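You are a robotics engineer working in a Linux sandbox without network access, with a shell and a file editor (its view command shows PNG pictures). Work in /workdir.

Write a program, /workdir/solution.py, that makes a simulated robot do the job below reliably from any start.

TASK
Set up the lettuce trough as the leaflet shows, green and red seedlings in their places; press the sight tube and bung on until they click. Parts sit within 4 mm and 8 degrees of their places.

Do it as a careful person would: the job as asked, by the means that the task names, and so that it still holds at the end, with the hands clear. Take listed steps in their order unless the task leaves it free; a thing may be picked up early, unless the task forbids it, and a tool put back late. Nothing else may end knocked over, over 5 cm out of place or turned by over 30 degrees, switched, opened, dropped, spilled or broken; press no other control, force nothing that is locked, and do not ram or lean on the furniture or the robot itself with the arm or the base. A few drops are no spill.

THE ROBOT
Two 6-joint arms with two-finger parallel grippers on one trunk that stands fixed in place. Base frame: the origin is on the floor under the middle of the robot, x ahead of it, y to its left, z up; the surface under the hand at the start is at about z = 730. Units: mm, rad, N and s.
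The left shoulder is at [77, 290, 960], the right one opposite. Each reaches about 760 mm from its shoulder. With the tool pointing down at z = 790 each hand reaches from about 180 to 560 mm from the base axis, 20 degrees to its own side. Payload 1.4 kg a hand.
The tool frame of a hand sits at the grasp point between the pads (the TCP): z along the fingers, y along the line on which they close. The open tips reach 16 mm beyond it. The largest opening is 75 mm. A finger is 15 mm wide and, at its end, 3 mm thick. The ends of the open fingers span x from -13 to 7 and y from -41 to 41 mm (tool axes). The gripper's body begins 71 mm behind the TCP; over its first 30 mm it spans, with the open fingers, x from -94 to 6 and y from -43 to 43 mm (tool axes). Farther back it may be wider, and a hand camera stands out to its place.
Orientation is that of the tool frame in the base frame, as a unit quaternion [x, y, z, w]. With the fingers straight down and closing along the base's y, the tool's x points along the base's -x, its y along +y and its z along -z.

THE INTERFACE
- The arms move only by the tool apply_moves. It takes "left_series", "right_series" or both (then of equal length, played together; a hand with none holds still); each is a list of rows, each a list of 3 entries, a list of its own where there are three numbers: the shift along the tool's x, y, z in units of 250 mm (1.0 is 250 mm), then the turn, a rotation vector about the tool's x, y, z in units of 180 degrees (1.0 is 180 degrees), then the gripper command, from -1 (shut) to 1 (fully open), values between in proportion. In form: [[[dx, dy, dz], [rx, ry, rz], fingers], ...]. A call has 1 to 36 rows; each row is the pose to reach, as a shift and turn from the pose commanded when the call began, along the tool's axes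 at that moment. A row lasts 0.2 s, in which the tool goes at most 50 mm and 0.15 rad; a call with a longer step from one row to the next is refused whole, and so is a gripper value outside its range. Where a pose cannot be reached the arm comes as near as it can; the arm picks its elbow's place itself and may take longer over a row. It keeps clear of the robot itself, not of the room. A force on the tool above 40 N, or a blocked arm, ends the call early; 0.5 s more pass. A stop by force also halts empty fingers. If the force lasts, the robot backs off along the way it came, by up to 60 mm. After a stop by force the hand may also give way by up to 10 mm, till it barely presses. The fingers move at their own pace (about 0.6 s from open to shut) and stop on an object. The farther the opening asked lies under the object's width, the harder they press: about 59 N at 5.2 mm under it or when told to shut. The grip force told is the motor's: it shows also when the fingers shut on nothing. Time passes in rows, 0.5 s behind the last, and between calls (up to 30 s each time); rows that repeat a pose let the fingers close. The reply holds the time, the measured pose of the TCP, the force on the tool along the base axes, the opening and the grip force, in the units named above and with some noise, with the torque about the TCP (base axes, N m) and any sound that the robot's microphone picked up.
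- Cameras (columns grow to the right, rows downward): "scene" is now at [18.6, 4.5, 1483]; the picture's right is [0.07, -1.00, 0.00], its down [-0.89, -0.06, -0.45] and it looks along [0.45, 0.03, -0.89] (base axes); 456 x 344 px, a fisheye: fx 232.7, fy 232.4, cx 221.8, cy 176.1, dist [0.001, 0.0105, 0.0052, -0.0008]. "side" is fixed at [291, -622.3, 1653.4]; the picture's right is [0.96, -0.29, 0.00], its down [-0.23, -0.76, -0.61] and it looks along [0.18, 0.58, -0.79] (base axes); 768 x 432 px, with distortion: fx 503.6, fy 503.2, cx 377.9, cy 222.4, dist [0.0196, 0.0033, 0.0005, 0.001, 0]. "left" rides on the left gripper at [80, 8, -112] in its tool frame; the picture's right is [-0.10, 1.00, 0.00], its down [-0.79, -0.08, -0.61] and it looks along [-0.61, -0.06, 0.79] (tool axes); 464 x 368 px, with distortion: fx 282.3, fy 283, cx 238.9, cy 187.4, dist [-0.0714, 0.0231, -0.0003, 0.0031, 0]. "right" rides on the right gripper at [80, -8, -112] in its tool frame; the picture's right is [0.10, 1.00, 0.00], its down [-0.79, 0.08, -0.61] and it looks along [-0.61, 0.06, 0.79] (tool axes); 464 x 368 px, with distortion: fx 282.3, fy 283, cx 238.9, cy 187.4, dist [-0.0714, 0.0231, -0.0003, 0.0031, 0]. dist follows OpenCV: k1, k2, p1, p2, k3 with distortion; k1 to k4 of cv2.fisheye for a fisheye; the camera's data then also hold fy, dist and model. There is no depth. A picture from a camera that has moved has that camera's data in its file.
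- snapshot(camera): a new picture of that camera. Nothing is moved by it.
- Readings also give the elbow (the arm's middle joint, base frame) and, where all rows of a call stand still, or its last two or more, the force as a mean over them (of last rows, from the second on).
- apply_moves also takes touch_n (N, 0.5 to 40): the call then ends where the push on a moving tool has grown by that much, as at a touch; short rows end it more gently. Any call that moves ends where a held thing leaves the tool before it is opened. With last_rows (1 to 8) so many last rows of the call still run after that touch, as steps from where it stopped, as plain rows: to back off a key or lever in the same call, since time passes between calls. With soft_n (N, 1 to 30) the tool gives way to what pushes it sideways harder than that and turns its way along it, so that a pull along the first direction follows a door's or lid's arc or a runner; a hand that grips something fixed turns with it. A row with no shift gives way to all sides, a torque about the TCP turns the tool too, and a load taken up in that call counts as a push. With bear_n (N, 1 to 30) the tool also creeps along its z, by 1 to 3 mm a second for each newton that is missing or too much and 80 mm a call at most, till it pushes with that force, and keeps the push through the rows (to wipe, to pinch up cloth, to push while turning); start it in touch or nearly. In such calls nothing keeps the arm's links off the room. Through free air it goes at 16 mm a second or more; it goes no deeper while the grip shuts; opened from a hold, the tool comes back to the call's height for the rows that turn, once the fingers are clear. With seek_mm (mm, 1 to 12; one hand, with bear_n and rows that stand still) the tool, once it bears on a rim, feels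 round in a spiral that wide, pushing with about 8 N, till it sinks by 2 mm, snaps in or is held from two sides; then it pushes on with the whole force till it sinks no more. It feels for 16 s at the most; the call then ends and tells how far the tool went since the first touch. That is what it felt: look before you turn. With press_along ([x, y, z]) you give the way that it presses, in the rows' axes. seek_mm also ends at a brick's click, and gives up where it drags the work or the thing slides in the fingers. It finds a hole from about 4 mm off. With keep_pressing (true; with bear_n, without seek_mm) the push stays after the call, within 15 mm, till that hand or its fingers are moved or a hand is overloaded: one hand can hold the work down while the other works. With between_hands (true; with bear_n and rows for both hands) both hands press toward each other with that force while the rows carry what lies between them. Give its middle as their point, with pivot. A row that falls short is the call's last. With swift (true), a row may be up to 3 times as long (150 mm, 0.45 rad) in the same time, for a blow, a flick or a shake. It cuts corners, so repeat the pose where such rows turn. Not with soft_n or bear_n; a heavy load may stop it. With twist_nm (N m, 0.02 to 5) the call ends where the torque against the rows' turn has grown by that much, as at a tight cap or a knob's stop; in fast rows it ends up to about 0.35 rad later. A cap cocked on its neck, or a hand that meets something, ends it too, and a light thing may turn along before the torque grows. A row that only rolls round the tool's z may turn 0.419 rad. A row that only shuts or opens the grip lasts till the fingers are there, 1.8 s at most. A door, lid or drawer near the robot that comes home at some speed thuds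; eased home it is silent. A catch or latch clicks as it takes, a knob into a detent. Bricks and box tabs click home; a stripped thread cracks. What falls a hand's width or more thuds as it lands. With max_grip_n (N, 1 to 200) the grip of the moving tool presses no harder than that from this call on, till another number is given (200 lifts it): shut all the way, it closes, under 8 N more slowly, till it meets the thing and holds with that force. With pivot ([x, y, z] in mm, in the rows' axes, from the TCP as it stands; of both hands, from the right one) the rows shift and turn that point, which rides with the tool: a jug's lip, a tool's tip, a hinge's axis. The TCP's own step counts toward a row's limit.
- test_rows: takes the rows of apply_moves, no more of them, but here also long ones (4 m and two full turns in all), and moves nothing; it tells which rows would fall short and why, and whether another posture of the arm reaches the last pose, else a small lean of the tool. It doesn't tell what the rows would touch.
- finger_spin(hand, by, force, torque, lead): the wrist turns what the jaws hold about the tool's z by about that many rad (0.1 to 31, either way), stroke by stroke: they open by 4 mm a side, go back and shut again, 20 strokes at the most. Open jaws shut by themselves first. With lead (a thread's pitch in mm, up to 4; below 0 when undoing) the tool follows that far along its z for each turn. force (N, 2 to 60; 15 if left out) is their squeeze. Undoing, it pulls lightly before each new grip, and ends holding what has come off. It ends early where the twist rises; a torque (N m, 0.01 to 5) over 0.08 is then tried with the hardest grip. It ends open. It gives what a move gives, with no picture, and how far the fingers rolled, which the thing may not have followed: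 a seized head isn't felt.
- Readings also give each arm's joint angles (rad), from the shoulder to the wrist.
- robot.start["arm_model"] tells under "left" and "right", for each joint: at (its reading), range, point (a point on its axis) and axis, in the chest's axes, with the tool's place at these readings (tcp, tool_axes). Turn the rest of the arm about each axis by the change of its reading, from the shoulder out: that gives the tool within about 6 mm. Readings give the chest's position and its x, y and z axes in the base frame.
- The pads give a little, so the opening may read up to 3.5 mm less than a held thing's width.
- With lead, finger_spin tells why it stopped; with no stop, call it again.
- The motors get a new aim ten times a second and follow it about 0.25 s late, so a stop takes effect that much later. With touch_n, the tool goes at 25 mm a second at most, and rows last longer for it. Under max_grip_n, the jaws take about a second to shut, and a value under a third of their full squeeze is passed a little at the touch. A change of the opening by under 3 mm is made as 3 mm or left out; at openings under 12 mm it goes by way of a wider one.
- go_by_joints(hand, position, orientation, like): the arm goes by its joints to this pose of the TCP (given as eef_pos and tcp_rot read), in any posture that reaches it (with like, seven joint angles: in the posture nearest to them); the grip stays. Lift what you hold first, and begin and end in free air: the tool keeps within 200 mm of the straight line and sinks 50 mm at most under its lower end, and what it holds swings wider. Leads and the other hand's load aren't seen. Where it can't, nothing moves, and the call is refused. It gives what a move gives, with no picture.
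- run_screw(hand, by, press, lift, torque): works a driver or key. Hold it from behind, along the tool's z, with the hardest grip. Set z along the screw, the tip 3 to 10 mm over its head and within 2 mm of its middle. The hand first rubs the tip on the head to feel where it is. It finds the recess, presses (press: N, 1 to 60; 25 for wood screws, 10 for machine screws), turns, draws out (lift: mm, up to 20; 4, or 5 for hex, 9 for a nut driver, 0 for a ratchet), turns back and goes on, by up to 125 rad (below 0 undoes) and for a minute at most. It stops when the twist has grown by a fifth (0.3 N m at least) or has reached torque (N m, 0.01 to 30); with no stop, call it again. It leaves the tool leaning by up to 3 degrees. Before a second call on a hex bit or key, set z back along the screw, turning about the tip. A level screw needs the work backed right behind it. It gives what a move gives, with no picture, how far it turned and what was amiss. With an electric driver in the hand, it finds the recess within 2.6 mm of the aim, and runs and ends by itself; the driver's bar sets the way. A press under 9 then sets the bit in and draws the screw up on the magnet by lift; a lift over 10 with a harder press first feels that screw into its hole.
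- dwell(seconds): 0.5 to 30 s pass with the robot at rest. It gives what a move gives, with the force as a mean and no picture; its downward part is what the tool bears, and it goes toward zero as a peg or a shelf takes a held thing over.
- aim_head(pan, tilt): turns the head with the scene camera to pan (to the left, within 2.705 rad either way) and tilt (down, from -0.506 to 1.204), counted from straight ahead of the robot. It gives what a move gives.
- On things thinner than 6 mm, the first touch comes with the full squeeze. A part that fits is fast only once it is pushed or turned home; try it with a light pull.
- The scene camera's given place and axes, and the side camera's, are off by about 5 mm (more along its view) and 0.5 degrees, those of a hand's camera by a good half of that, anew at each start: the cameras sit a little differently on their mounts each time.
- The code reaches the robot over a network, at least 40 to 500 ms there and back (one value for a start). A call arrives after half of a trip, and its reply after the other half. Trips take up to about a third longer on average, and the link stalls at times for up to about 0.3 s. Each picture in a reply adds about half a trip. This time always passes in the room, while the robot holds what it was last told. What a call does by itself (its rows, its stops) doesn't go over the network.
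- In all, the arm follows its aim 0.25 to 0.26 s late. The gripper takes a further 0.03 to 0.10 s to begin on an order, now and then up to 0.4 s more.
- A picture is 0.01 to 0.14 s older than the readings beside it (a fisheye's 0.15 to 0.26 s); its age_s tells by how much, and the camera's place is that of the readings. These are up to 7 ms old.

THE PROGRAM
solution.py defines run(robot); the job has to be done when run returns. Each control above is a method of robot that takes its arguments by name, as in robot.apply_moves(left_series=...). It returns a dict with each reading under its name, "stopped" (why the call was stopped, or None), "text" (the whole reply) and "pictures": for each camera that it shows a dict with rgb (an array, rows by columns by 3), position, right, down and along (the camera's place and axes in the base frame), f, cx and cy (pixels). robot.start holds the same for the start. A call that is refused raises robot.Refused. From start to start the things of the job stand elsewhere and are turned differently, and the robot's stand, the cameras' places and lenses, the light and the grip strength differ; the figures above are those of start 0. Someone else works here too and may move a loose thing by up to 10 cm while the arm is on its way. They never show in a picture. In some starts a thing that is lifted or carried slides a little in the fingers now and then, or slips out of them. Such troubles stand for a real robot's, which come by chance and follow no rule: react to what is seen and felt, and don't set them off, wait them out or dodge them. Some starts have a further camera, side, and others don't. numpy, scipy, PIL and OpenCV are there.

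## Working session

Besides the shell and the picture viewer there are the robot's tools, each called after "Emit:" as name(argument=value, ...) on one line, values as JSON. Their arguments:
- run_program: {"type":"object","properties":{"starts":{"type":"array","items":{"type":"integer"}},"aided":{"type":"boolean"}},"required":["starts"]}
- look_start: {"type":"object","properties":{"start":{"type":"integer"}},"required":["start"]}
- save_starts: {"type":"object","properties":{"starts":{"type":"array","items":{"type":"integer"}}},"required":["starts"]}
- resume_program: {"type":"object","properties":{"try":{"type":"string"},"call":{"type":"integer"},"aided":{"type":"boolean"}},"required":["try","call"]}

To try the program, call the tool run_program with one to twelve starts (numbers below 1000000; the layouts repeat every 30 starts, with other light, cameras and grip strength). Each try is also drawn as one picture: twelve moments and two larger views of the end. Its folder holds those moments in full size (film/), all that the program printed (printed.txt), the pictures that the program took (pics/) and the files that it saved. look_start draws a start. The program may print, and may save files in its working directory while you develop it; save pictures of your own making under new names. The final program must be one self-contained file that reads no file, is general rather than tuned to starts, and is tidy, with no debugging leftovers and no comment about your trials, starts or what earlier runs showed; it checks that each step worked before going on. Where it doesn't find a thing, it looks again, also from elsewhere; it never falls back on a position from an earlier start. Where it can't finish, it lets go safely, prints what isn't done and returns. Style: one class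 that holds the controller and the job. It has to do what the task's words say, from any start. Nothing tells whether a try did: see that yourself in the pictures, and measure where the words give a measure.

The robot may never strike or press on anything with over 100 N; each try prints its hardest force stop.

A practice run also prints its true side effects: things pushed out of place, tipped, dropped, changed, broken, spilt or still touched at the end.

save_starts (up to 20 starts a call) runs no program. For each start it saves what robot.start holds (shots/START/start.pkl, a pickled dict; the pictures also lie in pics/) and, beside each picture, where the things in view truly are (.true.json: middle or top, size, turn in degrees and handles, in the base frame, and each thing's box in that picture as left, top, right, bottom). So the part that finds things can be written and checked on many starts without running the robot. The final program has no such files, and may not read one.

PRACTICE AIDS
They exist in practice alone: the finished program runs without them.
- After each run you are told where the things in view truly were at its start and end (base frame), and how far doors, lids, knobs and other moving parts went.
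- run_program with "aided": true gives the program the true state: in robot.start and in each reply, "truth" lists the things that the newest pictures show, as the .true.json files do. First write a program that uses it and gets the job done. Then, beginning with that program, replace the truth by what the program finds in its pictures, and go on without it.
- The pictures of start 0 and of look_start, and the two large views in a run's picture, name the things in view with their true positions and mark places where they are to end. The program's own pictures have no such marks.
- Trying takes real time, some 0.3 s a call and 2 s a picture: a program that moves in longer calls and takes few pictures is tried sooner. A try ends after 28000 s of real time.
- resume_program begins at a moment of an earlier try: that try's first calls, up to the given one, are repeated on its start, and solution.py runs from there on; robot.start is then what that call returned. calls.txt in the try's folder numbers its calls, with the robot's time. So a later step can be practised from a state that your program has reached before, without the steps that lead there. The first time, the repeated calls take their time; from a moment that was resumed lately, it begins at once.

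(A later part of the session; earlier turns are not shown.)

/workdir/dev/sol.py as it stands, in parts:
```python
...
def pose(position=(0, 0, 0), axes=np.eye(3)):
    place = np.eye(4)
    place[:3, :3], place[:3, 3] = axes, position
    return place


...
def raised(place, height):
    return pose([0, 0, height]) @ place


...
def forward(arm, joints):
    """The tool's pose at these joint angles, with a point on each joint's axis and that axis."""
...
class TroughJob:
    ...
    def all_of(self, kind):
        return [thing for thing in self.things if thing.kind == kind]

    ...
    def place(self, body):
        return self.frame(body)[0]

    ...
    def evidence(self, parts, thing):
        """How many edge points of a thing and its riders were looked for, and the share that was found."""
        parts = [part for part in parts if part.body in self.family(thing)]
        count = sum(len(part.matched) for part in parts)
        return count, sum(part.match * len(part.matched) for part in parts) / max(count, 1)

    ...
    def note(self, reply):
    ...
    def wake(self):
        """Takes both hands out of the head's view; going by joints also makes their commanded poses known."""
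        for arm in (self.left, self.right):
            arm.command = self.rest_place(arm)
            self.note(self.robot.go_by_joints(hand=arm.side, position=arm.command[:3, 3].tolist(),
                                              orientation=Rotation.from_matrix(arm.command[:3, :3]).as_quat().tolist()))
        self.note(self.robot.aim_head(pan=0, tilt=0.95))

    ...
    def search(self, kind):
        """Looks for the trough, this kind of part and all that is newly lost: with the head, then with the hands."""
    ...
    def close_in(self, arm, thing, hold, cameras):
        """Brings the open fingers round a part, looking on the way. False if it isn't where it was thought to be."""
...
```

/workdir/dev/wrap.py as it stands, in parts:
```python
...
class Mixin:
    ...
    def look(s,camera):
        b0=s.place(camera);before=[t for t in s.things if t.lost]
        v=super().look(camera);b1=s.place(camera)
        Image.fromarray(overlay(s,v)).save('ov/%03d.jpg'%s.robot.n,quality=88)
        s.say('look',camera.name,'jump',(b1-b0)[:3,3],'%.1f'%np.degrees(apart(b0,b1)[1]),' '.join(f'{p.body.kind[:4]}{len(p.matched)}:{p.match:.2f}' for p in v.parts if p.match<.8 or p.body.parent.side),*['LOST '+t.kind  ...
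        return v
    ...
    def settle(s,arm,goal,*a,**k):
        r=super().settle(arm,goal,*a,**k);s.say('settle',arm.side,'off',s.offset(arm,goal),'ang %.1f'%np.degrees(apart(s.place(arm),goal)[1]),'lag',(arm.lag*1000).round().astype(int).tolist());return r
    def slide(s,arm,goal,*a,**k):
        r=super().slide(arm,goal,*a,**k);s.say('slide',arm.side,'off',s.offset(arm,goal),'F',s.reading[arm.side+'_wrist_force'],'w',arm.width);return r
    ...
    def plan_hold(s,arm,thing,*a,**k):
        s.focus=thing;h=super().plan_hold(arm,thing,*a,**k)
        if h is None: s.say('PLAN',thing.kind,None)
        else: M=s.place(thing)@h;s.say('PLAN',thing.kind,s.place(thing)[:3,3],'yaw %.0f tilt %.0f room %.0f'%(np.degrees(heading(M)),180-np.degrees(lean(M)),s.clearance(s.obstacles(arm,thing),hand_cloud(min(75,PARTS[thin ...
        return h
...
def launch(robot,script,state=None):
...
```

```bash
cd /workdir; cat > solution.py <<'E'
import sys
sys.path.insert(0,'/workdir/dev')
from wrap import *
def script(j):
    j.wake();j.search('seedling')
    arm=j.right
    def rows(ws,lim=200,dy=0,**k):
        j.note(j.robot.apply_moves(right_series=[[[0,dy/250*(i>0),0],[0,0,0],2*w/75-1] for i,w in enumerate(ws)],max_grip_n=lim,**k))
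        arm.command=arm.command@pose([0,dy,0])
        if j.reading['stopped']: arm.command=forward(arm,arm.joints)[0]
        return '%.1f/%.1f%s'%(arm.width,j.reading['right_grasp_force'],'S' if j.reading['stopped'] else '')
    ths=sorted(j.all_of('seedling'),key=lambda t:np.hypot(*j.place(t)[:2,3]))
    for n,th in enumerate(ths):
        hold=j.plan_hold(arm,th,j.place(th));arm.opening=56
        if not j.close_in(arm,th,hold,[arm.camera]): continue
        out=[];ws=[];goal=j.place(arm)
        a,b=(32.8,30.5) if n%2==0 else (38,29.3)
        for c in range(20 if n%2==0 else 10):
            if n%2==0: rows([75,56,56] if c%2 else [56,56,56],dy=3*(-1)**c*(c>0))
            else:
                rows([56,56]);j.slide(arm,raised(goal,62),20);rows([0,0]);rows([56,56]);j.settle(arm,goal)
            out.append(rows([a,a]).split('/')[0]+'>'+rows([b,b]));ws.append(arm.width)
            if j.reading['right_grasp_force']<1: break
        rows([56,56]);arm.opening=56
        v=j.look(arm.camera)
        print('GRIP',a,b,'match %.2f'%j.evidence(v.parts,th)[1],*out)
        print('SUM',n,len(out),'min %.1f max %.1f'%(min(ws),max(ws)),'stops',sum('S' in o for o in out))
        j.slide(arm,raised(j.place(arm),70))
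def run(robot): launch(robot,script)
E
```

```text
(no output)
```

Emit:
run_program(starts=[8,9,10,12], aided=true)

```text
start 8: the program ran to its end; ended at 439 s after 283 calls; force stops 0; side effects: trough plant broken; trough plant broken; trough plant broken; picture: runs/038_start8/film.png
truly, at the start (base frame, mm): lettuce trough middle [488.0, 30.0, 773.0], turned -90.0 degrees; level float middle [645.0, -205.0, 783.0], turned -90.0 degrees; trough lid middle [662.0, 30.0, 755.0], turned -90.0 degrees; net cup middle [465.0, 265.0, 761.0], turned -90.0 degrees; green lettuce seedling middle [465.0, -280.0, 777.0], turned -90.0 degrees; net cup middle [465.0, 340.0, 761.0], turned -90.0 degrees; red lettuce seedling middle [465.0, -205.0, 777.0], turned -40.0 degrees; net cup middle [465.0, 415.0, 761.0], turned -90.0 degrees; green lettuce seedling middle [545.0, -280.0, 777.0], turned 10.0 degrees; net cup middle [545.0, 265.0, 761.0], turned -90.0 degrees; red lettuce seedling middle [465.0, -355.0, 777.0], turned 60.0 degrees; net cup middle [545.0, 340.0, 761.0], turned -90.0 degrees; green lettuce seedling middle [545.0, -355.0, 777.0], turned 110.0 degrees; net cup middle [545.0, 415.0, 761.0], turned -90.0 degrees; red lettuce seedling middle [545.0, -205.0, 777.0], turned 160.0 degrees; sight tube middle [645.0, -280.0, 762.0], turned -90.0 degrees
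truly, at the end (base frame, mm): lettuce trough middle [488.0, 30.0, 773.0], turned -90.0 degrees; level float middle [645.0, -205.0, 783.0], turned -90.0 degrees; trough lid middle [662.0, 30.0, 755.0], turned -90.0 degrees; net cup middle [465.0, 265.0, 761.0], turned -90.0 degrees; green lettuce seedling middle [465.0, -281.0, 777.0], turned -91.0 degrees; net cup middle [465.0, 340.0, 761.0], turned -90.0 degrees; red lettuce seedling middle [465.0, -206.0, 777.0], turned -39.0 degrees; net cup middle [465.0, 415.0, 761.0], turned -90.0 degrees; green lettuce seedling middle [545.0, -280.0, 777.0], turned 9.0 degrees; net cup middle [545.0, 265.0, 761.0], turned -90.0 degrees; red lettuce seedling middle [465.0, -355.0, 777.0], turned 60.0 degrees; net cup middle [545.0, 340.0, 761.0], turned -90.0 degrees; green lettuce seedling middle [546.0, -354.0, 777.0], turned 111.0 degrees; net cup middle [545.0, 415.0, 761.0], turned -90.0 degrees; red lettuce seedling middle [545.0, -204.0, 777.0], turned 160.0 degrees; sight tube middle [645.0, -280.0, 762.0], turned -90.0 degrees
SUM 0 12 min 30.0 max 32.3 stops 3
 SUM 1 7 min 29.3 max 30.0 stops 1
 SUM 2 20 min 30.4 max 30.8 stops 8
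 SUM 3 1 min 29.3 max 29.3 stops 1
 SUM 4 13 min 30.0 max 32.3 stops 4
 SUM 5 6 min 29.3 max 30.0 stops 1
 real 385 sim 439 calls 283

start 9: the program ran to its end; ended at 596 s after 339 calls; force stops 0; side effects: trough plant broken; trough plant broken; picture: runs/038_start9/film.png
truly, at the start (base frame, mm): lettuce trough middle [484.0, 30.0, 773.0], turned -90.0 degrees; level float middle [643.0, -204.0, 783.0], turned -90.0 degrees; trough lid middle [658.0, 31.0, 755.0], turned -90.0 degrees; net cup middle [459.0, 265.0, 761.0], turned -90.0 degrees; green lettuce seedling middle [463.0, -280.0, 777.0], turned -90.0 degrees; net cup middle [458.0, 340.0, 761.0], turned -90.0 degrees; red lettuce seedling middle [463.0, -205.0, 777.0], turned -40.0 degrees; net cup middle [458.0, 415.0, 761.0], turned -90.0 degrees; green lettuce seedling middle [543.0, -279.0, 777.0], turned 10.0 degrees; net cup middle [539.0, 265.0, 761.0], turned -90.0 degrees; red lettuce seedling middle [464.0, -355.0, 777.0], turned 60.0 degrees; net cup middle [538.0, 340.0, 761.0], turned -90.0 degrees; green lettuce seedling middle [544.0, -354.0, 777.0], turned 110.0 degrees; net cup middle [538.0, 415.0, 761.0], turned -90.0 degrees; red lettuce seedling middle [543.0, -204.0, 777.0], turned 160.0 degrees; sight tube middle [643.0, -279.0, 762.0], turned -90.0 degrees
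truly, at the end (base frame, mm): lettuce trough middle [484.0, 30.0, 773.0], turned -90.0 degrees; level float middle [643.0, -204.0, 783.0], turned -90.0 degrees; trough lid middle [658.0, 31.0, 755.0], turned -90.0 degrees; net cup middle [459.0, 265.0, 761.0], turned -90.0 degrees; green lettuce seedling middle [463.0, -279.0, 777.0], turned -90.0 degrees; net cup middle [458.0, 340.0, 761.0], turned -90.0 degrees; red lettuce seedling middle [463.0, -205.0, 777.0], turned -38.0 degrees; net cup middle [458.0, 415.0, 761.0], turned -90.0 degrees; green lettuce seedling middle [544.0, -281.0, 777.0], turned 10.0 degrees; net cup middle [539.0, 265.0, 761.0], turned -90.0 degrees; red lettuce seedling middle [464.0, -356.0, 777.0], turned 62.0 degrees; net cup middle [538.0, 340.0, 761.0], turned -90.0 degrees; green lettuce seedling middle [545.0, -354.0, 777.0], turned 112.0 degrees; net cup middle [538.0, 415.0, 761.0], turned -90.0 degrees; red lettuce seedling middle [543.0, -205.0, 777.0], turned 162.0 degrees; sight tube middle [643.0, -279.0, 762.0], turned -90.0 degrees
SUM 0 20 min 30.3 max 30.6 stops 10
 SUM 1 4 min 22.4 max 29.2 stops 3
 SUM 2 20 min 30.3 max 30.6 stops 9
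 SUM 3 10 min 28.6 max 29.9 stops 5
 SUM 4 20 min 29.9 max 30.6 stops 2
 SUM 5 1 min 29.2 max 29.2 stops 1
 real 526 sim 596 calls 339

start 10: the program ran to its end; ended at 576 s after 372 calls; force stops 0; side effects: trough plant broken; picture: runs/038_start10/film.png
truly, at the start (base frame, mm): lettuce trough middle [473.0, 32.0, 773.0], turned -90.0 degrees; level float middle [631.0, -203.0, 783.0], turned -90.0 degrees; trough lid middle [647.0, 32.0, 755.0], turned -90.0 degrees; net cup middle [450.0, 267.0, 761.0], turned -90.0 degrees; green lettuce seedling middle [451.0, -278.0, 777.0], turned -90.0 degrees; net cup middle [450.0, 342.0, 761.0], turned -90.0 degrees; red lettuce seedling middle [451.0, -203.0, 777.0], turned -40.0 degrees; net cup middle [450.0, 417.0, 761.0], turned -90.0 degrees; green lettuce seedling middle [531.0, -278.0, 777.0], turned 10.0 degrees; net cup middle [530.0, 267.0, 761.0], turned -90.0 degrees; red lettuce seedling middle [451.0, -353.0, 777.0], turned 60.0 degrees; net cup middle [530.0, 342.0, 761.0], turned -90.0 degrees; green lettuce seedling middle [531.0, -353.0, 777.0], turned 110.0 degrees; net cup middle [530.0, 417.0, 761.0], turned -90.0 degrees; red lettuce seedling middle [531.0, -203.0, 777.0], turned 160.0 degrees; sight tube middle [631.0, -278.0, 762.0], turned -90.0 degrees
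truly, at the end (base frame, mm): lettuce trough middle [473.0, 32.0, 773.0], turned -90.0 degrees; level float middle [631.0, -203.0, 783.0], turned -90.0 degrees; trough lid middle [647.0, 32.0, 755.0], turned -90.0 degrees; net cup middle [450.0, 267.0, 761.0], turned -90.0 degrees; green lettuce seedling middle [451.0, -277.0, 777.0], turned -91.0 degrees; net cup middle [450.0, 342.0, 761.0], turned -90.0 degrees; red lettuce seedling middle [450.0, -202.0, 777.0], turned -40.0 degrees; net cup middle [450.0, 417.0, 761.0], turned -90.0 degrees; green lettuce seedling middle [531.0, -278.0, 777.0], turned 11.0 degrees; net cup middle [530.0, 267.0, 761.0], turned -90.0 degrees; red lettuce seedling middle [451.0, -352.0, 777.0], turned 60.0 degrees; net cup middle [530.0, 342.0, 761.0], turned -90.0 degrees; green lettuce seedling middle [532.0, -352.0, 777.0], turned 110.0 degrees; net cup middle [530.0, 417.0, 761.0], turned -90.0 degrees; red lettuce seedling middle [530.0, -202.0, 777.0], turned 160.0 degrees; sight tube middle [631.0, -278.0, 762.0], turned -90.0 degrees
SUM 0 14 min 30.3 max 32.4 stops 8
 SUM 1 10 min 30.0 max 30.3 stops 0
 SUM 2 9 min 30.3 max 32.4 stops 2
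 SUM 3 7 min 29.4 max 30.3 stops 2
 SUM 4 20 min 30.3 max 30.6 stops 1
 SUM 5 10 min 30.0 max 30.3 stops 0
 real 487 sim 576 calls 372

start 12: the program ran to its end; ended at 504 s after 302 calls; force stops 0; side effects: trough plant broken; trough plant broken; trough plant broken; picture: runs/038_start12/film.png
truly, at the start (base frame, mm): lettuce trough middle [484.0, 43.0, 773.0], turned -90.0 degrees; level float middle [642.0, -191.0, 783.0], turned -90.0 degrees; trough lid middle [658.0, 44.0, 755.0], turned -90.0 degrees; net cup middle [459.0, 278.0, 761.0], turned -90.0 degrees; green lettuce seedling middle [463.0, -267.0, 777.0], turned -90.0 degrees; net cup middle [459.0, 353.0, 761.0], turned -90.0 degrees; red lettuce seedling middle [462.0, -192.0, 777.0], turned -40.0 degrees; net cup middle [458.0, 428.0, 761.0], turned -90.0 degrees; green lettuce seedling middle [543.0, -267.0, 777.0], turned 10.0 degrees; net cup middle [539.0, 278.0, 761.0], turned -90.0 degrees; red lettuce seedling middle [463.0, -342.0, 777.0], turned 60.0 degrees; net cup middle [539.0, 353.0, 761.0], turned -90.0 degrees; green lettuce seedling middle [543.0, -342.0, 777.0], turned 110.0 degrees; net cup middle [538.0, 428.0, 761.0], turned -90.0 degrees; red lettuce seedling middle [542.0, -192.0, 777.0], turned 160.0 degrees; sight tube middle [643.0, -266.0, 762.0], turned -90.0 degrees
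truly, at the end (base frame, mm): lettuce trough middle [484.0, 43.0, 773.0], turned -90.0 degrees; level float middle [642.0, -191.0, 783.0], turned -90.0 degrees; trough lid middle [658.0, 44.0, 755.0], turned -90.0 degrees; net cup middle [459.0, 278.0, 761.0], turned -90.0 degrees; green lettuce seedling middle [463.0, -267.0, 777.0], turned -90.0 degrees; net cup middle [459.0, 353.0, 761.0], turned -90.0 degrees; red lettuce seedling middle [462.0, -192.0, 777.0], turned -39.0 degrees; net cup middle [458.0, 428.0, 761.0], turned -90.0 degrees; green lettuce seedling middle [543.0, -267.0, 777.0], turned 11.0 degrees; net cup middle [539.0, 278.0, 761.0], turned -90.0 degrees; red lettuce seedling middle [464.0, -344.0, 777.0], turned 63.0 degrees; net cup middle [539.0, 353.0, 761.0], turned -90.0 degrees; green lettuce seedling middle [544.0, -342.0, 777.0], turned 112.0 degrees; net cup middle [538.0, 428.0, 761.0], turned -90.0 degrees; red lettuce seedling middle [542.0, -192.0, 777.0], turned 161.0 degrees; sight tube middle [643.0, -266.0, 762.0], turned -90.0 degrees
SUM 0 20 min 30.0 max 30.4 stops 7
 SUM 1 5 min 29.6 max 30.0 stops 1
 SUM 2 3 min 30.4 max 32.4 stops 1
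 SUM 3 10 min 29.6 max 30.0 stops 1
 SUM 4 20 min 30.0 max 32.4 stops 5
 SUM 5 2 min 29.2 max 30.0 stops 1
 real 445 sim 504 calls 302
```

```bash
cd /workdir; for s in 8 9 10 12; do echo == $s; grep -E "^GRIP" runs/038_start$s/trace.txt | cut -c1-310; done
```

```text
== 8
GRIP 32.8 30.5 match 0.75 33.1>30.4/2.7 33.1>30.4/3.2S 32.7>30.4/4.4 32.7>30.4/3.4 32.3>30.0/4.3 33.1>30.4/3.5S 32.7>30.4/3.9 33.1>30.4/2.8S 32.7>30.0/3.7 32.7>30.4/3.2 32.3>30.0/4.4 32.3>32.3/0.0
GRIP 38 29.3 match 0.67 38.4>30.0/5.0 38.4>29.6/8.0 38.4>29.6/6.5 38.4>30.0/4.3 38.0>30.0/5.0 38.4>30.0/4.6 38.4>29.3/0.1S
GRIP 32.8 30.5 match 1.00 33.1>30.8/2.2 32.7>30.4/3.8S 32.7>30.4/4.4 33.1>30.8/3.9S 32.7>30.4/4.3 32.7>30.4/4.3 32.3>30.4/4.5 33.1>30.8/3.2S 32.7>30.4/3.9 33.1>30.8/3.3S 32.7>30.4/3.9 32.7>30.4/4.6 32.3>30.4/5.0 33.1>30.8/3.5S 32.7>30.4/4.0 33.1>30.8/3.5S 32.7>30.4/4.2 33.1>30.8/3.4S 32.7>30.4/3.5 33.1>30.8/3
GRIP 38 29.3 match 0.44 38.4>29.3/0.0S
GRIP 32.8 30.5 match 1.00 32.3>30.0/4.2 33.1>30.4/3.3S 32.7>30.4/4.2 33.1>30.4/3.6S 32.7>30.4/3.9 32.3>30.0/3.8 33.1>30.8/2.4S 33.1>30.8/2.9S 32.7>30.4/3.9 32.3>30.0/3.8 33.1>30.8/2.4 32.7>30.4/4.0 32.3>32.3/0.0
GRIP 38 29.3 match 0.68 38.4>30.0/4.5 38.4>30.0/5.1 38.0>30.0/5.6 38.4>30.0/4.9 38.0>30.0/5.6 38.4>29.3/0.0S
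== 9
GRIP 32.8 30.5 match 0.90 33.0>30.6/3.4S 33.0>30.6/2.7S 32.6>30.3/4.3 33.0>30.6/3.1S 32.6>30.3/4.1 33.0>30.6/2.7S 32.6>30.3/4.2 32.6>30.3/4.5 33.3>30.6/3.3S 33.0>30.6/3.5S 32.6>30.3/4.3 33.0>30.6/2.5S 32.6>30.3/4.0 32.6>30.3/3.9 32.3>30.3/4.2 32.6>30.3/3.6 33.3>30.6/2.0S 33.0>30.6/3.3S 32.6>30.3/3.9 33.0>30.6
GRIP 38 29.3 match 0.40 38.4>29.2/7.8S 37.7>28.9/7.4S 38.4>22.4/16.4S 38.1>29.2/0.1
GRIP 32.8 30.5 match 1.00 33.3>30.6/3.0 32.6>30.3/3.7 32.6>30.3/4.4 33.0>30.6/2.7S 32.6>30.3/4.4 33.0>30.6/3.4S 32.6>30.3/4.2S 33.0>30.6/3.7S 32.6>30.3/4.7 32.6>30.3/4.0S 32.3>30.3/5.0 32.6>30.6/3.6S 32.6>30.3/5.3 32.6>30.6/3.6S 32.6>30.3/4.8 33.0>30.6/3.3S 32.6>30.3/4.8 32.6>30.3/4.0 32.3>30.3/4.4 33.0>30.6/
GRIP 38 29.3 match 0.98 37.7>29.6/5.1 37.7>29.2/6.5S 38.1>29.9/3.8 38.4>28.9/7.9S 38.1>29.6/4.0 38.4>28.9/7.5S 38.4>28.6/7.8S 38.1>29.6/3.0 37.7>28.6/7.3 37.7>29.6/3.5S
GRIP 32.8 30.5 match 1.00 32.6>30.3/3.7 32.3>30.3/4.2 33.0>30.6/2.5 32.3>29.9/4.2 33.0>30.6/2.8 32.6>30.3/4.0 33.0>30.6/3.2 33.0>30.3/3.3 32.3>30.3/3.4 32.6>30.3/3.5 33.3>30.6/2.4S 33.0>30.3/2.8 32.6>30.3/3.7 33.0>30.3/2.5 32.3>30.3/4.0 32.6>30.3/3.4 33.3>30.6/2.7S 33.0>30.3/3.2 32.3>30.3/3.9 32.6>30.3/4.3
GRIP 38 29.3 match 0.60 38.4>29.2/0.0S
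== 10
GRIP 32.8 30.5 match 0.96 33.0>30.6/3.1S 33.0>30.6/3.8S 32.7>30.3/4.4 33.0>30.6/3.2S 32.7>30.3/4.6 33.0>30.6/3.5S 32.7>30.3/4.0S 33.0>30.6/3.5S 32.7>30.3/4.1 33.0>30.6/3.4S 32.7>30.3/3.7 32.7>30.6/3.8S 32.4>30.3/4.8 32.4>32.4/0.1
GRIP 38 29.3 match 0.94 38.1>30.3/6.8 38.4>30.3/5.5 38.4>30.3/4.6 37.8>30.0/6.3 38.1>30.3/4.4 38.4>30.3/4.6 38.1>30.3/5.6 38.4>30.3/5.7 37.8>30.0/6.2 38.1>30.3/5.4
GRIP 32.8 30.5 match 1.00 33.3>30.9/3.4 33.0>30.6/3.8 32.7>30.6/3.9 33.0>30.6/3.8S 32.7>30.6/4.3 33.0>30.6/3.8S 32.7>30.3/4.5 32.4>30.3/4.9 32.4>32.4/0.1
GRIP 38 29.3 match 0.72 38.1>30.0/5.4 38.4>30.3/4.7 37.8>29.4/8.0S 38.1>30.0/5.3 38.1>30.0/4.8 38.4>30.3/4.2 37.8>29.7/0.0S
GRIP 32.8 30.5 match 1.00 32.7>30.3/4.1 32.4>30.3/4.5 33.3>30.6/2.8 33.0>30.6/3.1S 32.7>30.3/3.8 32.7>30.3/3.8 32.4>30.3/4.2 32.7>30.3/3.9 32.4>30.3/4.1 33.0>30.6/2.9 32.4>30.3/3.7 32.7>30.3/3.8 32.4>30.3/4.5 32.7>30.3/3.7 32.4>30.3/4.3 32.7>30.6/3.4 32.4>30.3/4.5 33.0>30.6/3.2 32.7>30.3/4.0 32.7>30.3/3.8
GRIP 38 29.3 match 1.00 38.1>30.0/5.3 37.8>30.0/6.5 37.8>30.0/6.2 38.1>30.0/6.0 38.1>30.3/5.0 37.8>30.0/6.2 38.4>30.3/4.6 37.8>30.0/6.1 38.1>30.3/5.5 37.8>30.0/6.2
== 12
GRIP 32.8 30.5 match 0.68 33.1>30.4/3.4S 33.1>30.4/3.1S 32.8>30.4/4.0S 32.8>30.4/4.0S 32.4>30.4/4.1 32.8>30.4/4.4 32.4>30.0/4.6 32.8>30.4/3.7 32.4>30.4/4.1 33.1>30.4/2.8S 32.8>30.4/4.0 32.8>30.4/2.9S 32.4>30.4/4.2 32.8>30.4/3.4 32.4>30.0/4.1 32.8>30.4/3.8 32.4>30.0/4.8 32.8>30.4/3.6 32.4>30.0/4.6 32.8>30.4/3.
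GRIP 38 29.3 match 0.65 38.2>30.0/5.8 37.8>30.0/5.7 37.8>30.0/5.4 38.2>30.0/5.3 37.8>29.6/0.1S
GRIP 32.8 30.5 match 1.00 32.8>30.4/4.2S 32.4>30.4/4.5 32.4>32.4/0.2
GRIP 38 29.3 match 0.72 38.2>30.0/3.9 38.2>30.0/4.8 37.8>30.0/6.1 38.2>30.0/4.3 37.8>30.0/5.5 37.8>30.0/6.1 38.2>30.0/4.0 37.8>29.6/5.7 37.8>29.6/5.0 37.8>29.6/0.0S
GRIP 32.8 30.5 match 0.57 32.4>30.0/4.3 32.8>30.4/3.7 33.1>30.8/2.2 33.1>30.4/3.0 32.4>30.4/4.4 32.8>30.4/3.3S 32.4>30.0/4.2 32.8>30.4/2.8S 32.4>30.0/3.8 32.4>30.0/3.9 33.1>30.8/2.4S 33.1>30.4/2.7S 32.4>30.4/4.2 32.8>30.4/2.7S 32.4>30.0/3.7 32.8>30.4/2.8 32.4>30.0/4.4 32.8>30.4/3.0 32.4>30.0/3.9 32.4>32.4/0.0
GRIP 38 29.3 match 0.60 38.2>30.0/4.7 37.8>29.2/0.0S
```

```bash
cd /workdir; python3 - <<'E'
s=open('solution.py').read()
a=s.index("        a,b=(32.8");b=s.index("        rows([56,56]);arm.opening=56")
s=s[:a]+'''        a=32.3
        for c in range(18):
            rows([75,56,56] if c%2 else [56,56,56],dy=3*(-1)**c*(c>0))
            o=rows([a,a]);b=arm.width-2.5
            out.append(o+'>'+rows([b,b]));ws.append(arm.width)
            if j.reading['right_grasp_force']<1: break
        arm.opening=b
        for g in (raised(goal,70),pose([-60,0,80])@goal,raised(goal,40),raised(goal,1)):
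            r=j.slide(arm,g,15);out.append('|%.1f/%.1f%s'%(arm.width,j.reading['right_grasp_force'],'' if r else 'S'))
'''+s[b:]
open('solution.py','w').write(s)
E
```

```text
(no output)
```

Emit:
run_program(starts=[8,9,12,13], aided=true)

```text
start 8: the program ran to its end; ended at 575 s after 398 calls; force stops 0; side effects: none; picture: runs/039_start8/film.png
truly, at the start (base frame, mm): lettuce trough middle [488.0, 30.0, 773.0], turned -90.0 degrees; level float middle [645.0, -205.0, 783.0], turned -90.0 degrees; trough lid middle [662.0, 30.0, 755.0], turned -90.0 degrees; net cup middle [465.0, 265.0, 761.0], turned -90.0 degrees; green lettuce seedling middle [465.0, -280.0, 777.0], turned -90.0 degrees; net cup middle [465.0, 340.0, 761.0], turned -90.0 degrees; red lettuce seedling middle [465.0, -205.0, 777.0], turned -40.0 degrees; net cup middle [465.0, 415.0, 761.0], turned -90.0 degrees; green lettuce seedling middle [545.0, -280.0, 777.0], turned 10.0 degrees; net cup middle [545.0, 265.0, 761.0], turned -90.0 degrees; red lettuce seedling middle [465.0, -355.0, 777.0], turned 60.0 degrees; net cup middle [545.0, 340.0, 761.0], turned -90.0 degrees; green lettuce seedling middle [545.0, -355.0, 777.0], turned 110.0 degrees; net cup middle [545.0, 415.0, 761.0], turned -90.0 degrees; red lettuce seedling middle [545.0, -205.0, 777.0], turned 160.0 degrees; sight tube middle [645.0, -280.0, 762.0], turned -90.0 degrees
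truly, at the end (base frame, mm): lettuce trough middle [488.0, 30.0, 773.0], turned -90.0 degrees; level float middle [645.0, -205.0, 783.0], turned -90.0 degrees; trough lid middle [662.0, 30.0, 755.0], turned -90.0 degrees; net cup middle [465.0, 265.0, 761.0], turned -90.0 degrees; green lettuce seedling middle [464.0, -279.0, 777.0], turned -91.0 degrees; net cup middle [465.0, 340.0, 761.0], turned -90.0 degrees; red lettuce seedling middle [494.0, -192.0, 755.0], turned -67.0 degrees; net cup middle [465.0, 415.0, 761.0], turned -90.0 degrees; green lettuce seedling middle [545.0, -279.0, 777.0], turned 10.0 degrees; net cup middle [545.0, 265.0, 761.0], turned -90.0 degrees; red lettuce seedling middle [464.0, -355.0, 777.0], turned 61.0 degrees; net cup middle [545.0, 340.0, 761.0], turned -90.0 degrees; green lettuce seedling middle [545.0, -355.0, 777.0], turned 109.0 degrees; net cup middle [545.0, 415.0, 761.0], turned -90.0 degrees; red lettuce seedling middle [543.0, -205.0, 777.0], turned 160.0 degrees; sight tube middle [645.0, -280.0, 762.0], turned -90.0 degrees
SUM 0 22 min 30.0 max 30.4 stops 7
 SUM 1 22 min 29.6 max 30.4 stops 5
 SUM 2 22 min 29.3 max 30.4 stops 6
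 SUM 3 22 min 30.0 max 30.4 stops 5
 SUM 4 22 min 29.6 max 30.4 stops 9
 SUM 5 22 min 29.3 max 30.4 stops 3
 real 600 sim 575 calls 398

start 9: the program ran to its end; ended at 607 s after 360 calls; force stops 0; side effects: trough plant broken; picture: runs/039_start9/film.png
truly, at the start (base frame, mm): lettuce trough middle [484.0, 30.0, 773.0], turned -90.0 degrees; level float middle [643.0, -204.0, 783.0], turned -90.0 degrees; trough lid middle [658.0, 31.0, 755.0], turned -90.0 degrees; net cup middle [459.0, 265.0, 761.0], turned -90.0 degrees; green lettuce seedling middle [463.0, -280.0, 777.0], turned -90.0 degrees; net cup middle [458.0, 340.0, 761.0], turned -90.0 degrees; red lettuce seedling middle [463.0, -205.0, 777.0], turned -40.0 degrees; net cup middle [458.0, 415.0, 761.0], turned -90.0 degrees; green lettuce seedling middle [543.0, -279.0, 777.0], turned 10.0 degrees; net cup middle [539.0, 265.0, 761.0], turned -90.0 degrees; red lettuce seedling middle [464.0, -355.0, 777.0], turned 60.0 degrees; net cup middle [538.0, 340.0, 761.0], turned -90.0 degrees; green lettuce seedling middle [544.0, -354.0, 777.0], turned 110.0 degrees; net cup middle [538.0, 415.0, 761.0], turned -90.0 degrees; red lettuce seedling middle [543.0, -204.0, 777.0], turned 160.0 degrees; sight tube middle [643.0, -279.0, 762.0], turned -90.0 degrees
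truly, at the end (base frame, mm): lettuce trough middle [484.0, 30.0, 773.0], turned -90.0 degrees; level float middle [643.0, -204.0, 783.0], turned -90.0 degrees; trough lid middle [658.0, 31.0, 755.0], turned -90.0 degrees; net cup middle [459.0, 265.0, 761.0], turned -90.0 degrees; green lettuce seedling middle [461.0, -280.0, 777.0], turned -90.0 degrees; net cup middle [458.0, 340.0, 761.0], turned -90.0 degrees; red lettuce seedling middle [461.0, -206.0, 777.0], turned -38.0 degrees; net cup middle [458.0, 415.0, 761.0], turned -90.0 degrees; green lettuce seedling middle [543.0, -279.0, 777.0], turned 12.0 degrees; net cup middle [539.0, 265.0, 761.0], turned -90.0 degrees; red lettuce seedling middle [463.0, -356.0, 777.0], turned 61.0 degrees; net cup middle [538.0, 340.0, 761.0], turned -90.0 degrees; green lettuce seedling middle [542.0, -356.0, 777.0], turned 110.0 degrees; net cup middle [538.0, 415.0, 761.0], turned -90.0 degrees; red lettuce seedling middle [543.0, -205.0, 777.0], turned 160.0 degrees; sight tube middle [643.0, -279.0, 762.0], turned -90.0 degrees
SUM 0 22 min 29.2 max 30.3 stops 8
 SUM 1 22 min 28.2 max 29.9 stops 0
 SUM 2 8 min 29.9 max 30.3 stops 0
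 SUM 3 22 min 29.2 max 30.3 stops 6
 SUM 4 22 min 29.9 max 30.3 stops 2
 SUM 5 22 min 28.6 max 30.3 stops 6
 real 584 sim 606 calls 360

start 12: the program ran to its end; ended at 619 s after 402 calls; force stops 0; side effects: none; picture: runs/039_start12/film.png
truly, at the start (base frame, mm): lettuce trough middle [484.0, 43.0, 773.0], turned -90.0 degrees; level float middle [642.0, -191.0, 783.0], turned -90.0 degrees; trough lid middle [658.0, 44.0, 755.0], turned -90.0 degrees; net cup middle [459.0, 278.0, 761.0], turned -90.0 degrees; green lettuce seedling middle [463.0, -267.0, 777.0], turned -90.0 degrees; net cup middle [459.0, 353.0, 761.0], turned -90.0 degrees; red lettuce seedling middle [462.0, -192.0, 777.0], turned -40.0 degrees; net cup middle [458.0, 428.0, 761.0], turned -90.0 degrees; green lettuce seedling middle [543.0, -267.0, 777.0], turned 10.0 degrees; net cup middle [539.0, 278.0, 761.0], turned -90.0 degrees; red lettuce seedling middle [463.0, -342.0, 777.0], turned 60.0 degrees; net cup middle [539.0, 353.0, 761.0], turned -90.0 degrees; green lettuce seedling middle [543.0, -342.0, 777.0], turned 110.0 degrees; net cup middle [538.0, 428.0, 761.0], turned -90.0 degrees; red lettuce seedling middle [542.0, -192.0, 777.0], turned 160.0 degrees; sight tube middle [643.0, -266.0, 762.0], turned -90.0 degrees
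truly, at the end (base frame, mm): lettuce trough middle [484.0, 43.0, 773.0], turned -90.0 degrees; level float middle [642.0, -191.0, 783.0], turned -90.0 degrees; trough lid middle [658.0, 44.0, 755.0], turned -90.0 degrees; net cup middle [459.0, 278.0, 761.0], turned -90.0 degrees; green lettuce seedling middle [461.0, -267.0, 777.0], turned -91.0 degrees; net cup middle [459.0, 353.0, 761.0], turned -90.0 degrees; red lettuce seedling middle [460.0, -193.0, 777.0], turned -38.0 degrees; net cup middle [458.0, 428.0, 761.0], turned -90.0 degrees; green lettuce seedling middle [542.0, -267.0, 777.0], turned 11.0 degrees; net cup middle [539.0, 278.0, 761.0], turned -90.0 degrees; red lettuce seedling middle [463.0, -342.0, 777.0], turned 62.0 degrees; net cup middle [539.0, 353.0, 761.0], turned -90.0 degrees; green lettuce seedling middle [540.0, -341.0, 777.0], turned 101.0 degrees; net cup middle [538.0, 428.0, 761.0], turned -90.0 degrees; red lettuce seedling middle [542.0, -192.0, 777.0], turned 162.0 degrees; sight tube middle [643.0, -266.0, 762.0], turned -90.0 degrees
SUM 0 22 min 30.0 max 30.4 stops 2
 SUM 1 22 min 30.0 max 30.4 stops 2
 SUM 2 22 min 30.0 max 30.4 stops 3
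 SUM 3 22 min 30.0 max 30.4 stops 4
 SUM 4 22 min 30.0 max 30.4 stops 1
 SUM 5 22 min 30.0 max 30.4 stops 2
 real 611 sim 619 calls 402

start 13: the program ran to its end; ended at 507 s after 360 calls; force stops 0; side effects: trough plant broken; picture: runs/039_start13/film.png
truly, at the start (base frame, mm): lettuce trough middle [474.0, 40.0, 773.0], turned -89.0 degrees; level float middle [634.0, -192.0, 783.0], turned -89.0 degrees; trough lid middle [648.0, 43.0, 755.0], turned -89.0 degrees; net cup middle [448.0, 275.0, 761.0], turned -89.0 degrees; green lettuce seedling middle [456.0, -270.0, 777.0], turned -89.0 degrees; net cup middle [447.0, 350.0, 761.0], turned -89.0 degrees; red lettuce seedling middle [454.0, -195.0, 777.0], turned -39.0 degrees; net cup middle [446.0, 425.0, 761.0], turned -89.0 degrees; green lettuce seedling middle [536.0, -269.0, 777.0], turned 11.0 degrees; net cup middle [528.0, 276.0, 761.0], turned -89.0 degrees; red lettuce seedling middle [457.0, -345.0, 777.0], turned 61.0 degrees; net cup middle [527.0, 351.0, 761.0], turned -89.0 degrees; green lettuce seedling middle [537.0, -344.0, 777.0], turned 111.0 degrees; net cup middle [526.0, 426.0, 761.0], turned -89.0 degrees; red lettuce seedling middle [534.0, -194.0, 777.0], turned 161.0 degrees; sight tube middle [636.0, -267.0, 762.0], turned -89.0 degrees
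truly, at the end (base frame, mm): lettuce trough middle [474.0, 40.0, 773.0], turned -89.0 degrees; level float middle [634.0, -192.0, 783.0], turned -89.0 degrees; trough lid middle [648.0, 43.0, 755.0], turned -89.0 degrees; net cup middle [448.0, 275.0, 761.0], turned -89.0 degrees; green lettuce seedling middle [454.0, -269.0, 777.0], turned -90.0 degrees; net cup middle [447.0, 350.0, 761.0], turned -89.0 degrees; red lettuce seedling middle [452.0, -196.0, 777.0], turned -38.0 degrees; net cup middle [446.0, 425.0, 761.0], turned -89.0 degrees; green lettuce seedling middle [536.0, -267.0, 777.0], turned 8.0 degrees; net cup middle [528.0, 276.0, 761.0], turned -89.0 degrees; red lettuce seedling middle [456.0, -345.0, 777.0], turned 61.0 degrees; net cup middle [527.0, 351.0, 761.0], turned -89.0 degrees; green lettuce seedling middle [537.0, -342.0, 777.0], turned 110.0 degrees; net cup middle [526.0, 426.0, 761.0], turned -89.0 degrees; red lettuce seedling middle [533.0, -193.0, 777.0], turned 163.0 degrees; sight tube middle [636.0, -267.0, 762.0], turned -89.0 degrees
SUM 0 22 min 29.6 max 30.4 stops 2
 SUM 1 22 min 29.4 max 30.6 stops 4
 SUM 2 22 min 29.6 max 30.6 stops 1
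 SUM 3 22 min 29.6 max 30.4 stops 5
 SUM 4 22 min 29.4 max 30.6 stops 5
 SUM 5 8 min 29.6 max 30.6 stops 1
 real 499 sim 507 calls 360
```

```bash
cd /workdir; for s in 8 9 12 13; do echo == $s; grep -E "^GRIP" runs/039_start$s/trace.txt | awk '{printf "%s %s ",$4,$5; for(i=6;i<=NF;i++) if(i<10||$i~/S/||$i~/^\|/||$i!~/\/0\.[0-9]>/) printf "%s ",$i; print ""}'; done
```

```text
== 8
match 0.94 31.9/0.0>30.0/5.5 32.7/0.0>30.4/4.0S 32.3/0.2>30.0/4.5 32.7/0.0>30.4/3.7S 32.7/0.1>30.4/3.3S 32.7/0.1>30.4/3.1S 32.7/0.0>30.4/3.9S 32.7/0.1>30.4/3.7S 32.7/0.1>30.4/3.2S |30.4/3.5 |30.4/3.2 |30.4/3.8 |30.4/2.7 
match 1.00 32.3/0.0>30.0/4.2 31.9/0.0>30.0/5.4 31.9/0.1>30.0/5.3 32.7/0.1>30.4/3.6 32.7/0.0>30.4/4.3S 32.7/0.0>30.4/3.8S 32.7/0.1>30.4/4.4S 32.7/0.0>30.4/4.1S 32.7/0.1>30.4/3.7S |30.4/3.8 |30.4/3.0 |30.4/4.0 |30.4/3.6 
match 1.00 32.3/0.0>30.4/4.8 31.9/0.4>29.3/7.4S 32.3/0.1>30.0/4.0 32.7/0.0>30.4/3.7S 31.9/0.1>29.6/6.8S 32.7/0.1>30.4/4.5S 32.7/0.2>30.4/3.3S 32.7/0.1>30.4/3.0S |30.0/5.0 |30.0/5.3 |30.0/4.6 |30.0/5.1 
match 1.00 31.9/0.2>30.0/4.7 32.7/0.1>30.4/3.7S 32.3/0.1>30.0/4.0 31.9/0.1>30.0/4.9 32.7/0.1>30.4/4.0S 32.7/0.1>30.4/3.8S 32.7/0.1>30.4/3.6S 32.7/0.0>30.0/4.0S |30.0/3.6 |30.0/3.9 |30.0/4.0 |30.0/4.1 
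match 0.72 32.3/0.1>30.0/4.2 31.9/0.1>29.6/6.4 32.7/0.0>30.4/3.8S 32.7/0.0>30.4/3.8S 31.9/0.1>29.6/6.6S 31.9/0.1>29.6/6.5S 32.7/0.0>30.0/3.4S 32.7/0.1>30.4/3.4S 32.7/0.1>30.4/3.2S 32.7/0.0>30.0/3.2S 32.7/0.1>30.4/3.3S |30.4/3.4 |30.4/3.1 |30.4/3.4 |30.4/2.6 
match 1.00 32.3/0.1>30.0/5.0 31.9/0.0>29.3/8.1S 32.3/0.0>30.0/4.0 31.9/0.1>29.6/5.3 32.7/0.0>30.4/3.4S 31.9/0.1>29.6/6.8S |30.0/4.8 |30.0/5.1 |30.0/4.4 |30.0/4.9 
== 9
match 0.79 32.0/0.1>29.6/7.5S 32.0/0.1>29.6/8.5S 32.6/0.1>30.3/4.3S 32.6/0.0>30.3/4.1 32.0/0.0>29.2/8.2S 32.0/0.1>29.2/7.3S 32.0/0.0>29.6/8.3S 32.6/0.1>30.3/3.6S 32.0/0.0>29.2/7.7S |29.9/4.9 |29.9/4.3 |29.9/4.9 |29.9/4.8 
match 0.74 32.0/0.1>29.9/5.1 32.0/0.1>28.2/8.0 32.3/0.0>29.6/2.3 32.6/0.1>29.9/1.1 |29.6/3.2 |29.6/2.8 |29.6/3.0 |29.6/2.8 
match 0.60 32.6/0.1>30.3/4.6 32.6/0.0>30.3/4.5 32.3/0.0>30.3/5.3 32.0/1.2>29.9/0.1 |29.9/0.0 |29.9/0.0 |29.9/0.1 |29.9/0.0 
match 0.70 32.0/0.1>29.9/5.0 32.0/0.1>29.2/6.5S 32.3/0.0>29.9/4.0S 32.0/0.1>29.9/4.9 32.0/0.1>29.2/7.1S 32.6/0.1>30.3/3.1S 32.6/0.0>30.3/3.1S 32.3/0.1>29.9/4.2S |29.9/5.0 |29.9/4.8 |29.9/4.5 |29.9/4.5 
match 0.98 32.6/0.0>30.3/3.2 32.6/0.1>30.3/3.5 32.3/0.0>29.9/4.2 32.6/0.0>30.3/3.2 32.6/0.0>30.3/3.9S 32.6/0.0>30.3/3.5S |30.3/3.7 |30.3/4.0 |30.3/3.9 |30.3/4.0 
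match 0.89 32.3/0.1>30.3/4.9 32.0/0.1>29.9/5.8 32.0/0.1>29.9/5.3 32.0/0.1>28.6/8.0 32.0/0.1>29.6/2.5S 32.0/0.1>29.6/3.3S 32.0/0.1>29.6/3.0S 32.0/0.0>29.6/3.1S 32.0/0.0>29.6/2.3S 32.0/0.0>29.2/3.1S |29.2/3.5 |29.2/3.0 |29.2/3.0 |29.2/3.3 
== 12
match 0.94 32.0/0.0>30.0/5.1 32.4/0.1>30.4/3.9 32.4/0.0>30.0/4.6 32.0/0.2>30.0/5.5 32.8/0.0>30.4/3.9S 32.8/0.0>30.4/3.8S |30.0/5.5 |30.0/5.5 |30.0/5.4 |30.0/5.1 
match 0.98 32.0/0.4>30.0/5.5 32.0/0.4>30.0/5.1 32.0/0.0>30.0/5.7 32.8/0.2>30.4/3.6S 32.8/0.0>30.4/4.4S |30.4/4.2 |30.4/3.7 |30.4/4.4 |30.4/4.1 
match 1.00 32.4/0.0>30.0/5.1 32.8/0.1>30.4/3.6 32.4/0.0>30.4/4.3 32.0/0.1>30.0/5.0 32.8/0.0>30.4/3.8S 32.8/0.1>30.4/3.7S 32.8/0.1>30.4/4.8S |30.4/4.1 |30.4/3.8 |30.4/3.2 |30.4/3.6 
match 0.64 32.4/0.0>30.4/3.8 32.8/0.1>30.4/4.3S 32.4/0.0>30.0/4.0 32.8/0.1>30.4/4.1S 32.8/0.0>30.4/3.8S 32.8/0.1>30.4/3.4S |30.0/5.0 |30.0/5.1 |30.0/4.9 |30.0/4.5 
match 1.00 32.0/0.1>30.0/5.2 32.0/0.0>30.0/4.8 32.0/0.1>30.0/5.1 32.8/0.1>30.4/3.6S |30.0/5.2 |30.0/5.5 |30.0/5.0 |30.0/5.0 
match 1.00 32.0/0.1>30.0/4.9 32.0/0.0>30.0/5.6 32.0/0.0>30.0/5.7 32.0/0.2>30.0/4.9 32.8/0.1>30.4/3.6S |28.9/0.0S |28.9/0.1 |28.9/0.2 |29.2/0.5 
== 13
match 0.72 31.9/0.1>29.6/8.7 31.9/0.0>30.0/5.4 31.9/0.0>30.0/6.2 31.9/0.2>30.0/6.0 32.7/0.0>30.4/4.7S 32.7/0.1>30.4/4.6S |30.4/4.4 |30.4/3.8 |30.4/3.4 |30.4/3.7 
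match 0.98 32.5/0.1>30.2/4.8 32.7/0.1>30.6/4.7 32.5/0.1>30.4/4.3 31.9/0.0>30.0/6.0 31.9/0.1>29.4/8.4S 32.7/0.1>30.4/3.5S 31.9/0.0>29.6/8.4S 32.9/0.0>30.4/3.7S |29.4/8.7 |29.4/8.2 |29.4/8.5 |29.4/8.7 
match 1.00 32.5/0.0>30.4/5.3 31.9/0.4>29.6/9.6 32.7/0.0>30.4/4.8 31.9/0.1>29.6/8.7 32.9/0.0>30.6/4.6S |30.6/3.9 |30.6/4.4 |30.6/4.0 |30.6/4.6 
match 1.00 32.5/0.1>30.2/4.7 31.9/0.2>29.6/8.5 32.7/0.0>30.4/4.6S 31.9/0.0>29.6/8.0 32.7/0.0>30.4/4.5S 32.7/0.1>30.2/3.9S 32.7/0.1>30.2/4.1S 32.9/0.1>30.4/4.2S |29.8/6.2 |29.8/5.8 |29.8/5.7 |29.8/6.0 
match 1.00 31.9/0.1>29.4/7.8S 31.9/0.0>30.0/5.4 31.9/0.2>30.0/5.9 32.7/0.0>30.2/4.2S 32.7/0.1>30.4/4.5S 31.9/0.5>29.4/9.1S 32.9/0.0>30.6/3.8S |30.4/4.7 |30.4/4.8 |30.4/5.2 |30.4/4.9 
match 0.62 32.5/0.0>30.2/5.3 31.9/0.0>29.6/9.4 32.7/0.0>30.6/4.2 31.9/0.3>29.6/0.0S |29.6/0.0 |29.6/0.0 |29.6/0.0 |29.6/0.2 
```

```bash
cd /workdir; grep -n "" runs/039_start8/trace.txt | grep -v "TEXT\|adopt" | sed -n 1,26p | cut -c1-200; ls runs/039_start8/ov | head -20
```

```text
1:#4 t4 look scene jump [  28.7    0.  1493.4] 155.1  
20:#5 t17 travel left [411.8 312.3 896.9] off [-1.1 -0.5 -3.2] w 74.9
21:#6 t17 look left jump [ 9.5 -7.6 -4.1] 2.9 fing66:0.88 fing62:0.90 
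22:#7 t23 travel right [ 410.9 -271.3  901.4] off [-1.4  0.  -3.7] w 74.9
23:#8 t23 look right jump [13.2 -1.7 -2. ] 3.0 fing64:0.92 fing67:0.85 
25:#8 t23 PLAN seedling [ 475.2 -207.9  733.7] yaw 13 tilt 20 room 17 real 36
26:#9 t27 travel right [ 475.7 -207.8  841.9] off [-0.5  0.7 -2.1] w 55.9
27:#10 t27 look right jump [ 2.  -1.4  2.5] 0.2   | seedling true [ -23. -235.   38.] tilt 0 err [ 0.6 -0.2  0.5] lean 0.0
28:#11 t31 settle right off [-2.6 -1.1 -3.3] ang 0.6 lag [[-8, -24, -15, -15, -12, -11], [8, 22, 14, 15, 12, 11]]
29:#12 t31 look right jump [1.6 0.9 1.9] 0.2 seed13:0.77  | seedling true [ -23. -235.   38.] tilt 0 err [0.5 0.2 0.5] lean 0.0
37:#67 t104 slide right off [-1.3 -0.  -1.7] F [0.1, -0.7, -0.4] w 30.4
38:#68 t106 slide right off [0.5 0.2 0.7] F [-0.2, -0.2, -0.4] w 30.4
39:#69 t109 slide right off [-2.5 -0.2 -2.1] F [-0.4, -0.5, -0.8] w 30.4
40:#70 t111 slide right off [-1.3  0.4 -1.2] F [-1.3, -0.5, -0.1] w 30.4
41:#72 t112 look right jump [0.4 0.6 0.4] 0.1   | seedling true [ -24. -236.   38.] tilt 0 err [1.2 1.4 0.5] lean 0.0
42:GRIP 32.3 30.200000000000003 match 0.94 31.9/0.0>30.0/5.5 32.7/0.0>30.4/4.0S 32.3/0.2>30.0/4.5 32.7/0.0>30.4/3.7S 32.3/0.1>30.0/4.3 32.7/0.1>30.4/3.3S 32.3/0.1>30.0/4.3 31.9/0.0>30.0/5.2 31.9/0.1>3
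43:SUM 0 22 min 30.0 max 30.4 stops 7
44:#73 t115 slide right off [-1.6  0.6 -1.1] F [-1.5, -0.4, -0.8] w 56.2
45:#73 t115 PLAN seedling [ 474.8 -283.1  736.8] yaw 2 tilt 20 room 21 real 124
46:#74 t118 travel right [ 475.3 -283.   845. ] off [0.7 0.3 0.2] w 56.2
47:#75 t118 look right jump [-0.1  1.3 -0.5] 0.3 floa19:0.68  | seedling true [ -23. -310.   38.] tilt 0 err [0.4 0.2 0.5] lean 0.0
48:#76 t121 settle right off [-1.2 -0.1 -1.2] ang 0.3 lag [[-8, -23, -19, -14, -13, -11], [8, 22, 13, 17, 12, 11]]
49:#77 t121 look right jump [0.6 0.4 0.6] 0.1 floa10:0.50 seed7:0.57  | seedling true [ -23. -310.   38.] tilt 0 err [0.5 0.4 0.5] lean 0.0
55:#132 t196 slide right off [-0.5  0.4 -1. ] F [0.5, -0.2, -0.1] w 30.4
56:#133 t198 slide right off [ 0.7  1.2 -0.1] F [-0.5, 0.2, -0.9] w 30.4
57:#134 t200 slide right off [-1.4  0.5 -1.7] F [-0.3, -0.4, -1.0] w 30.4
004.jpg
006.jpg
008.jpg
010.jpg
012.jpg
072.jpg
075.jpg
077.jpg
137.jpg
140.jpg
142.jpg
202.jpg
205.jpg
207.jpg
267.jpg
270.jpg
272.jpg
332.jpg
335.jpg
337.jpg
```

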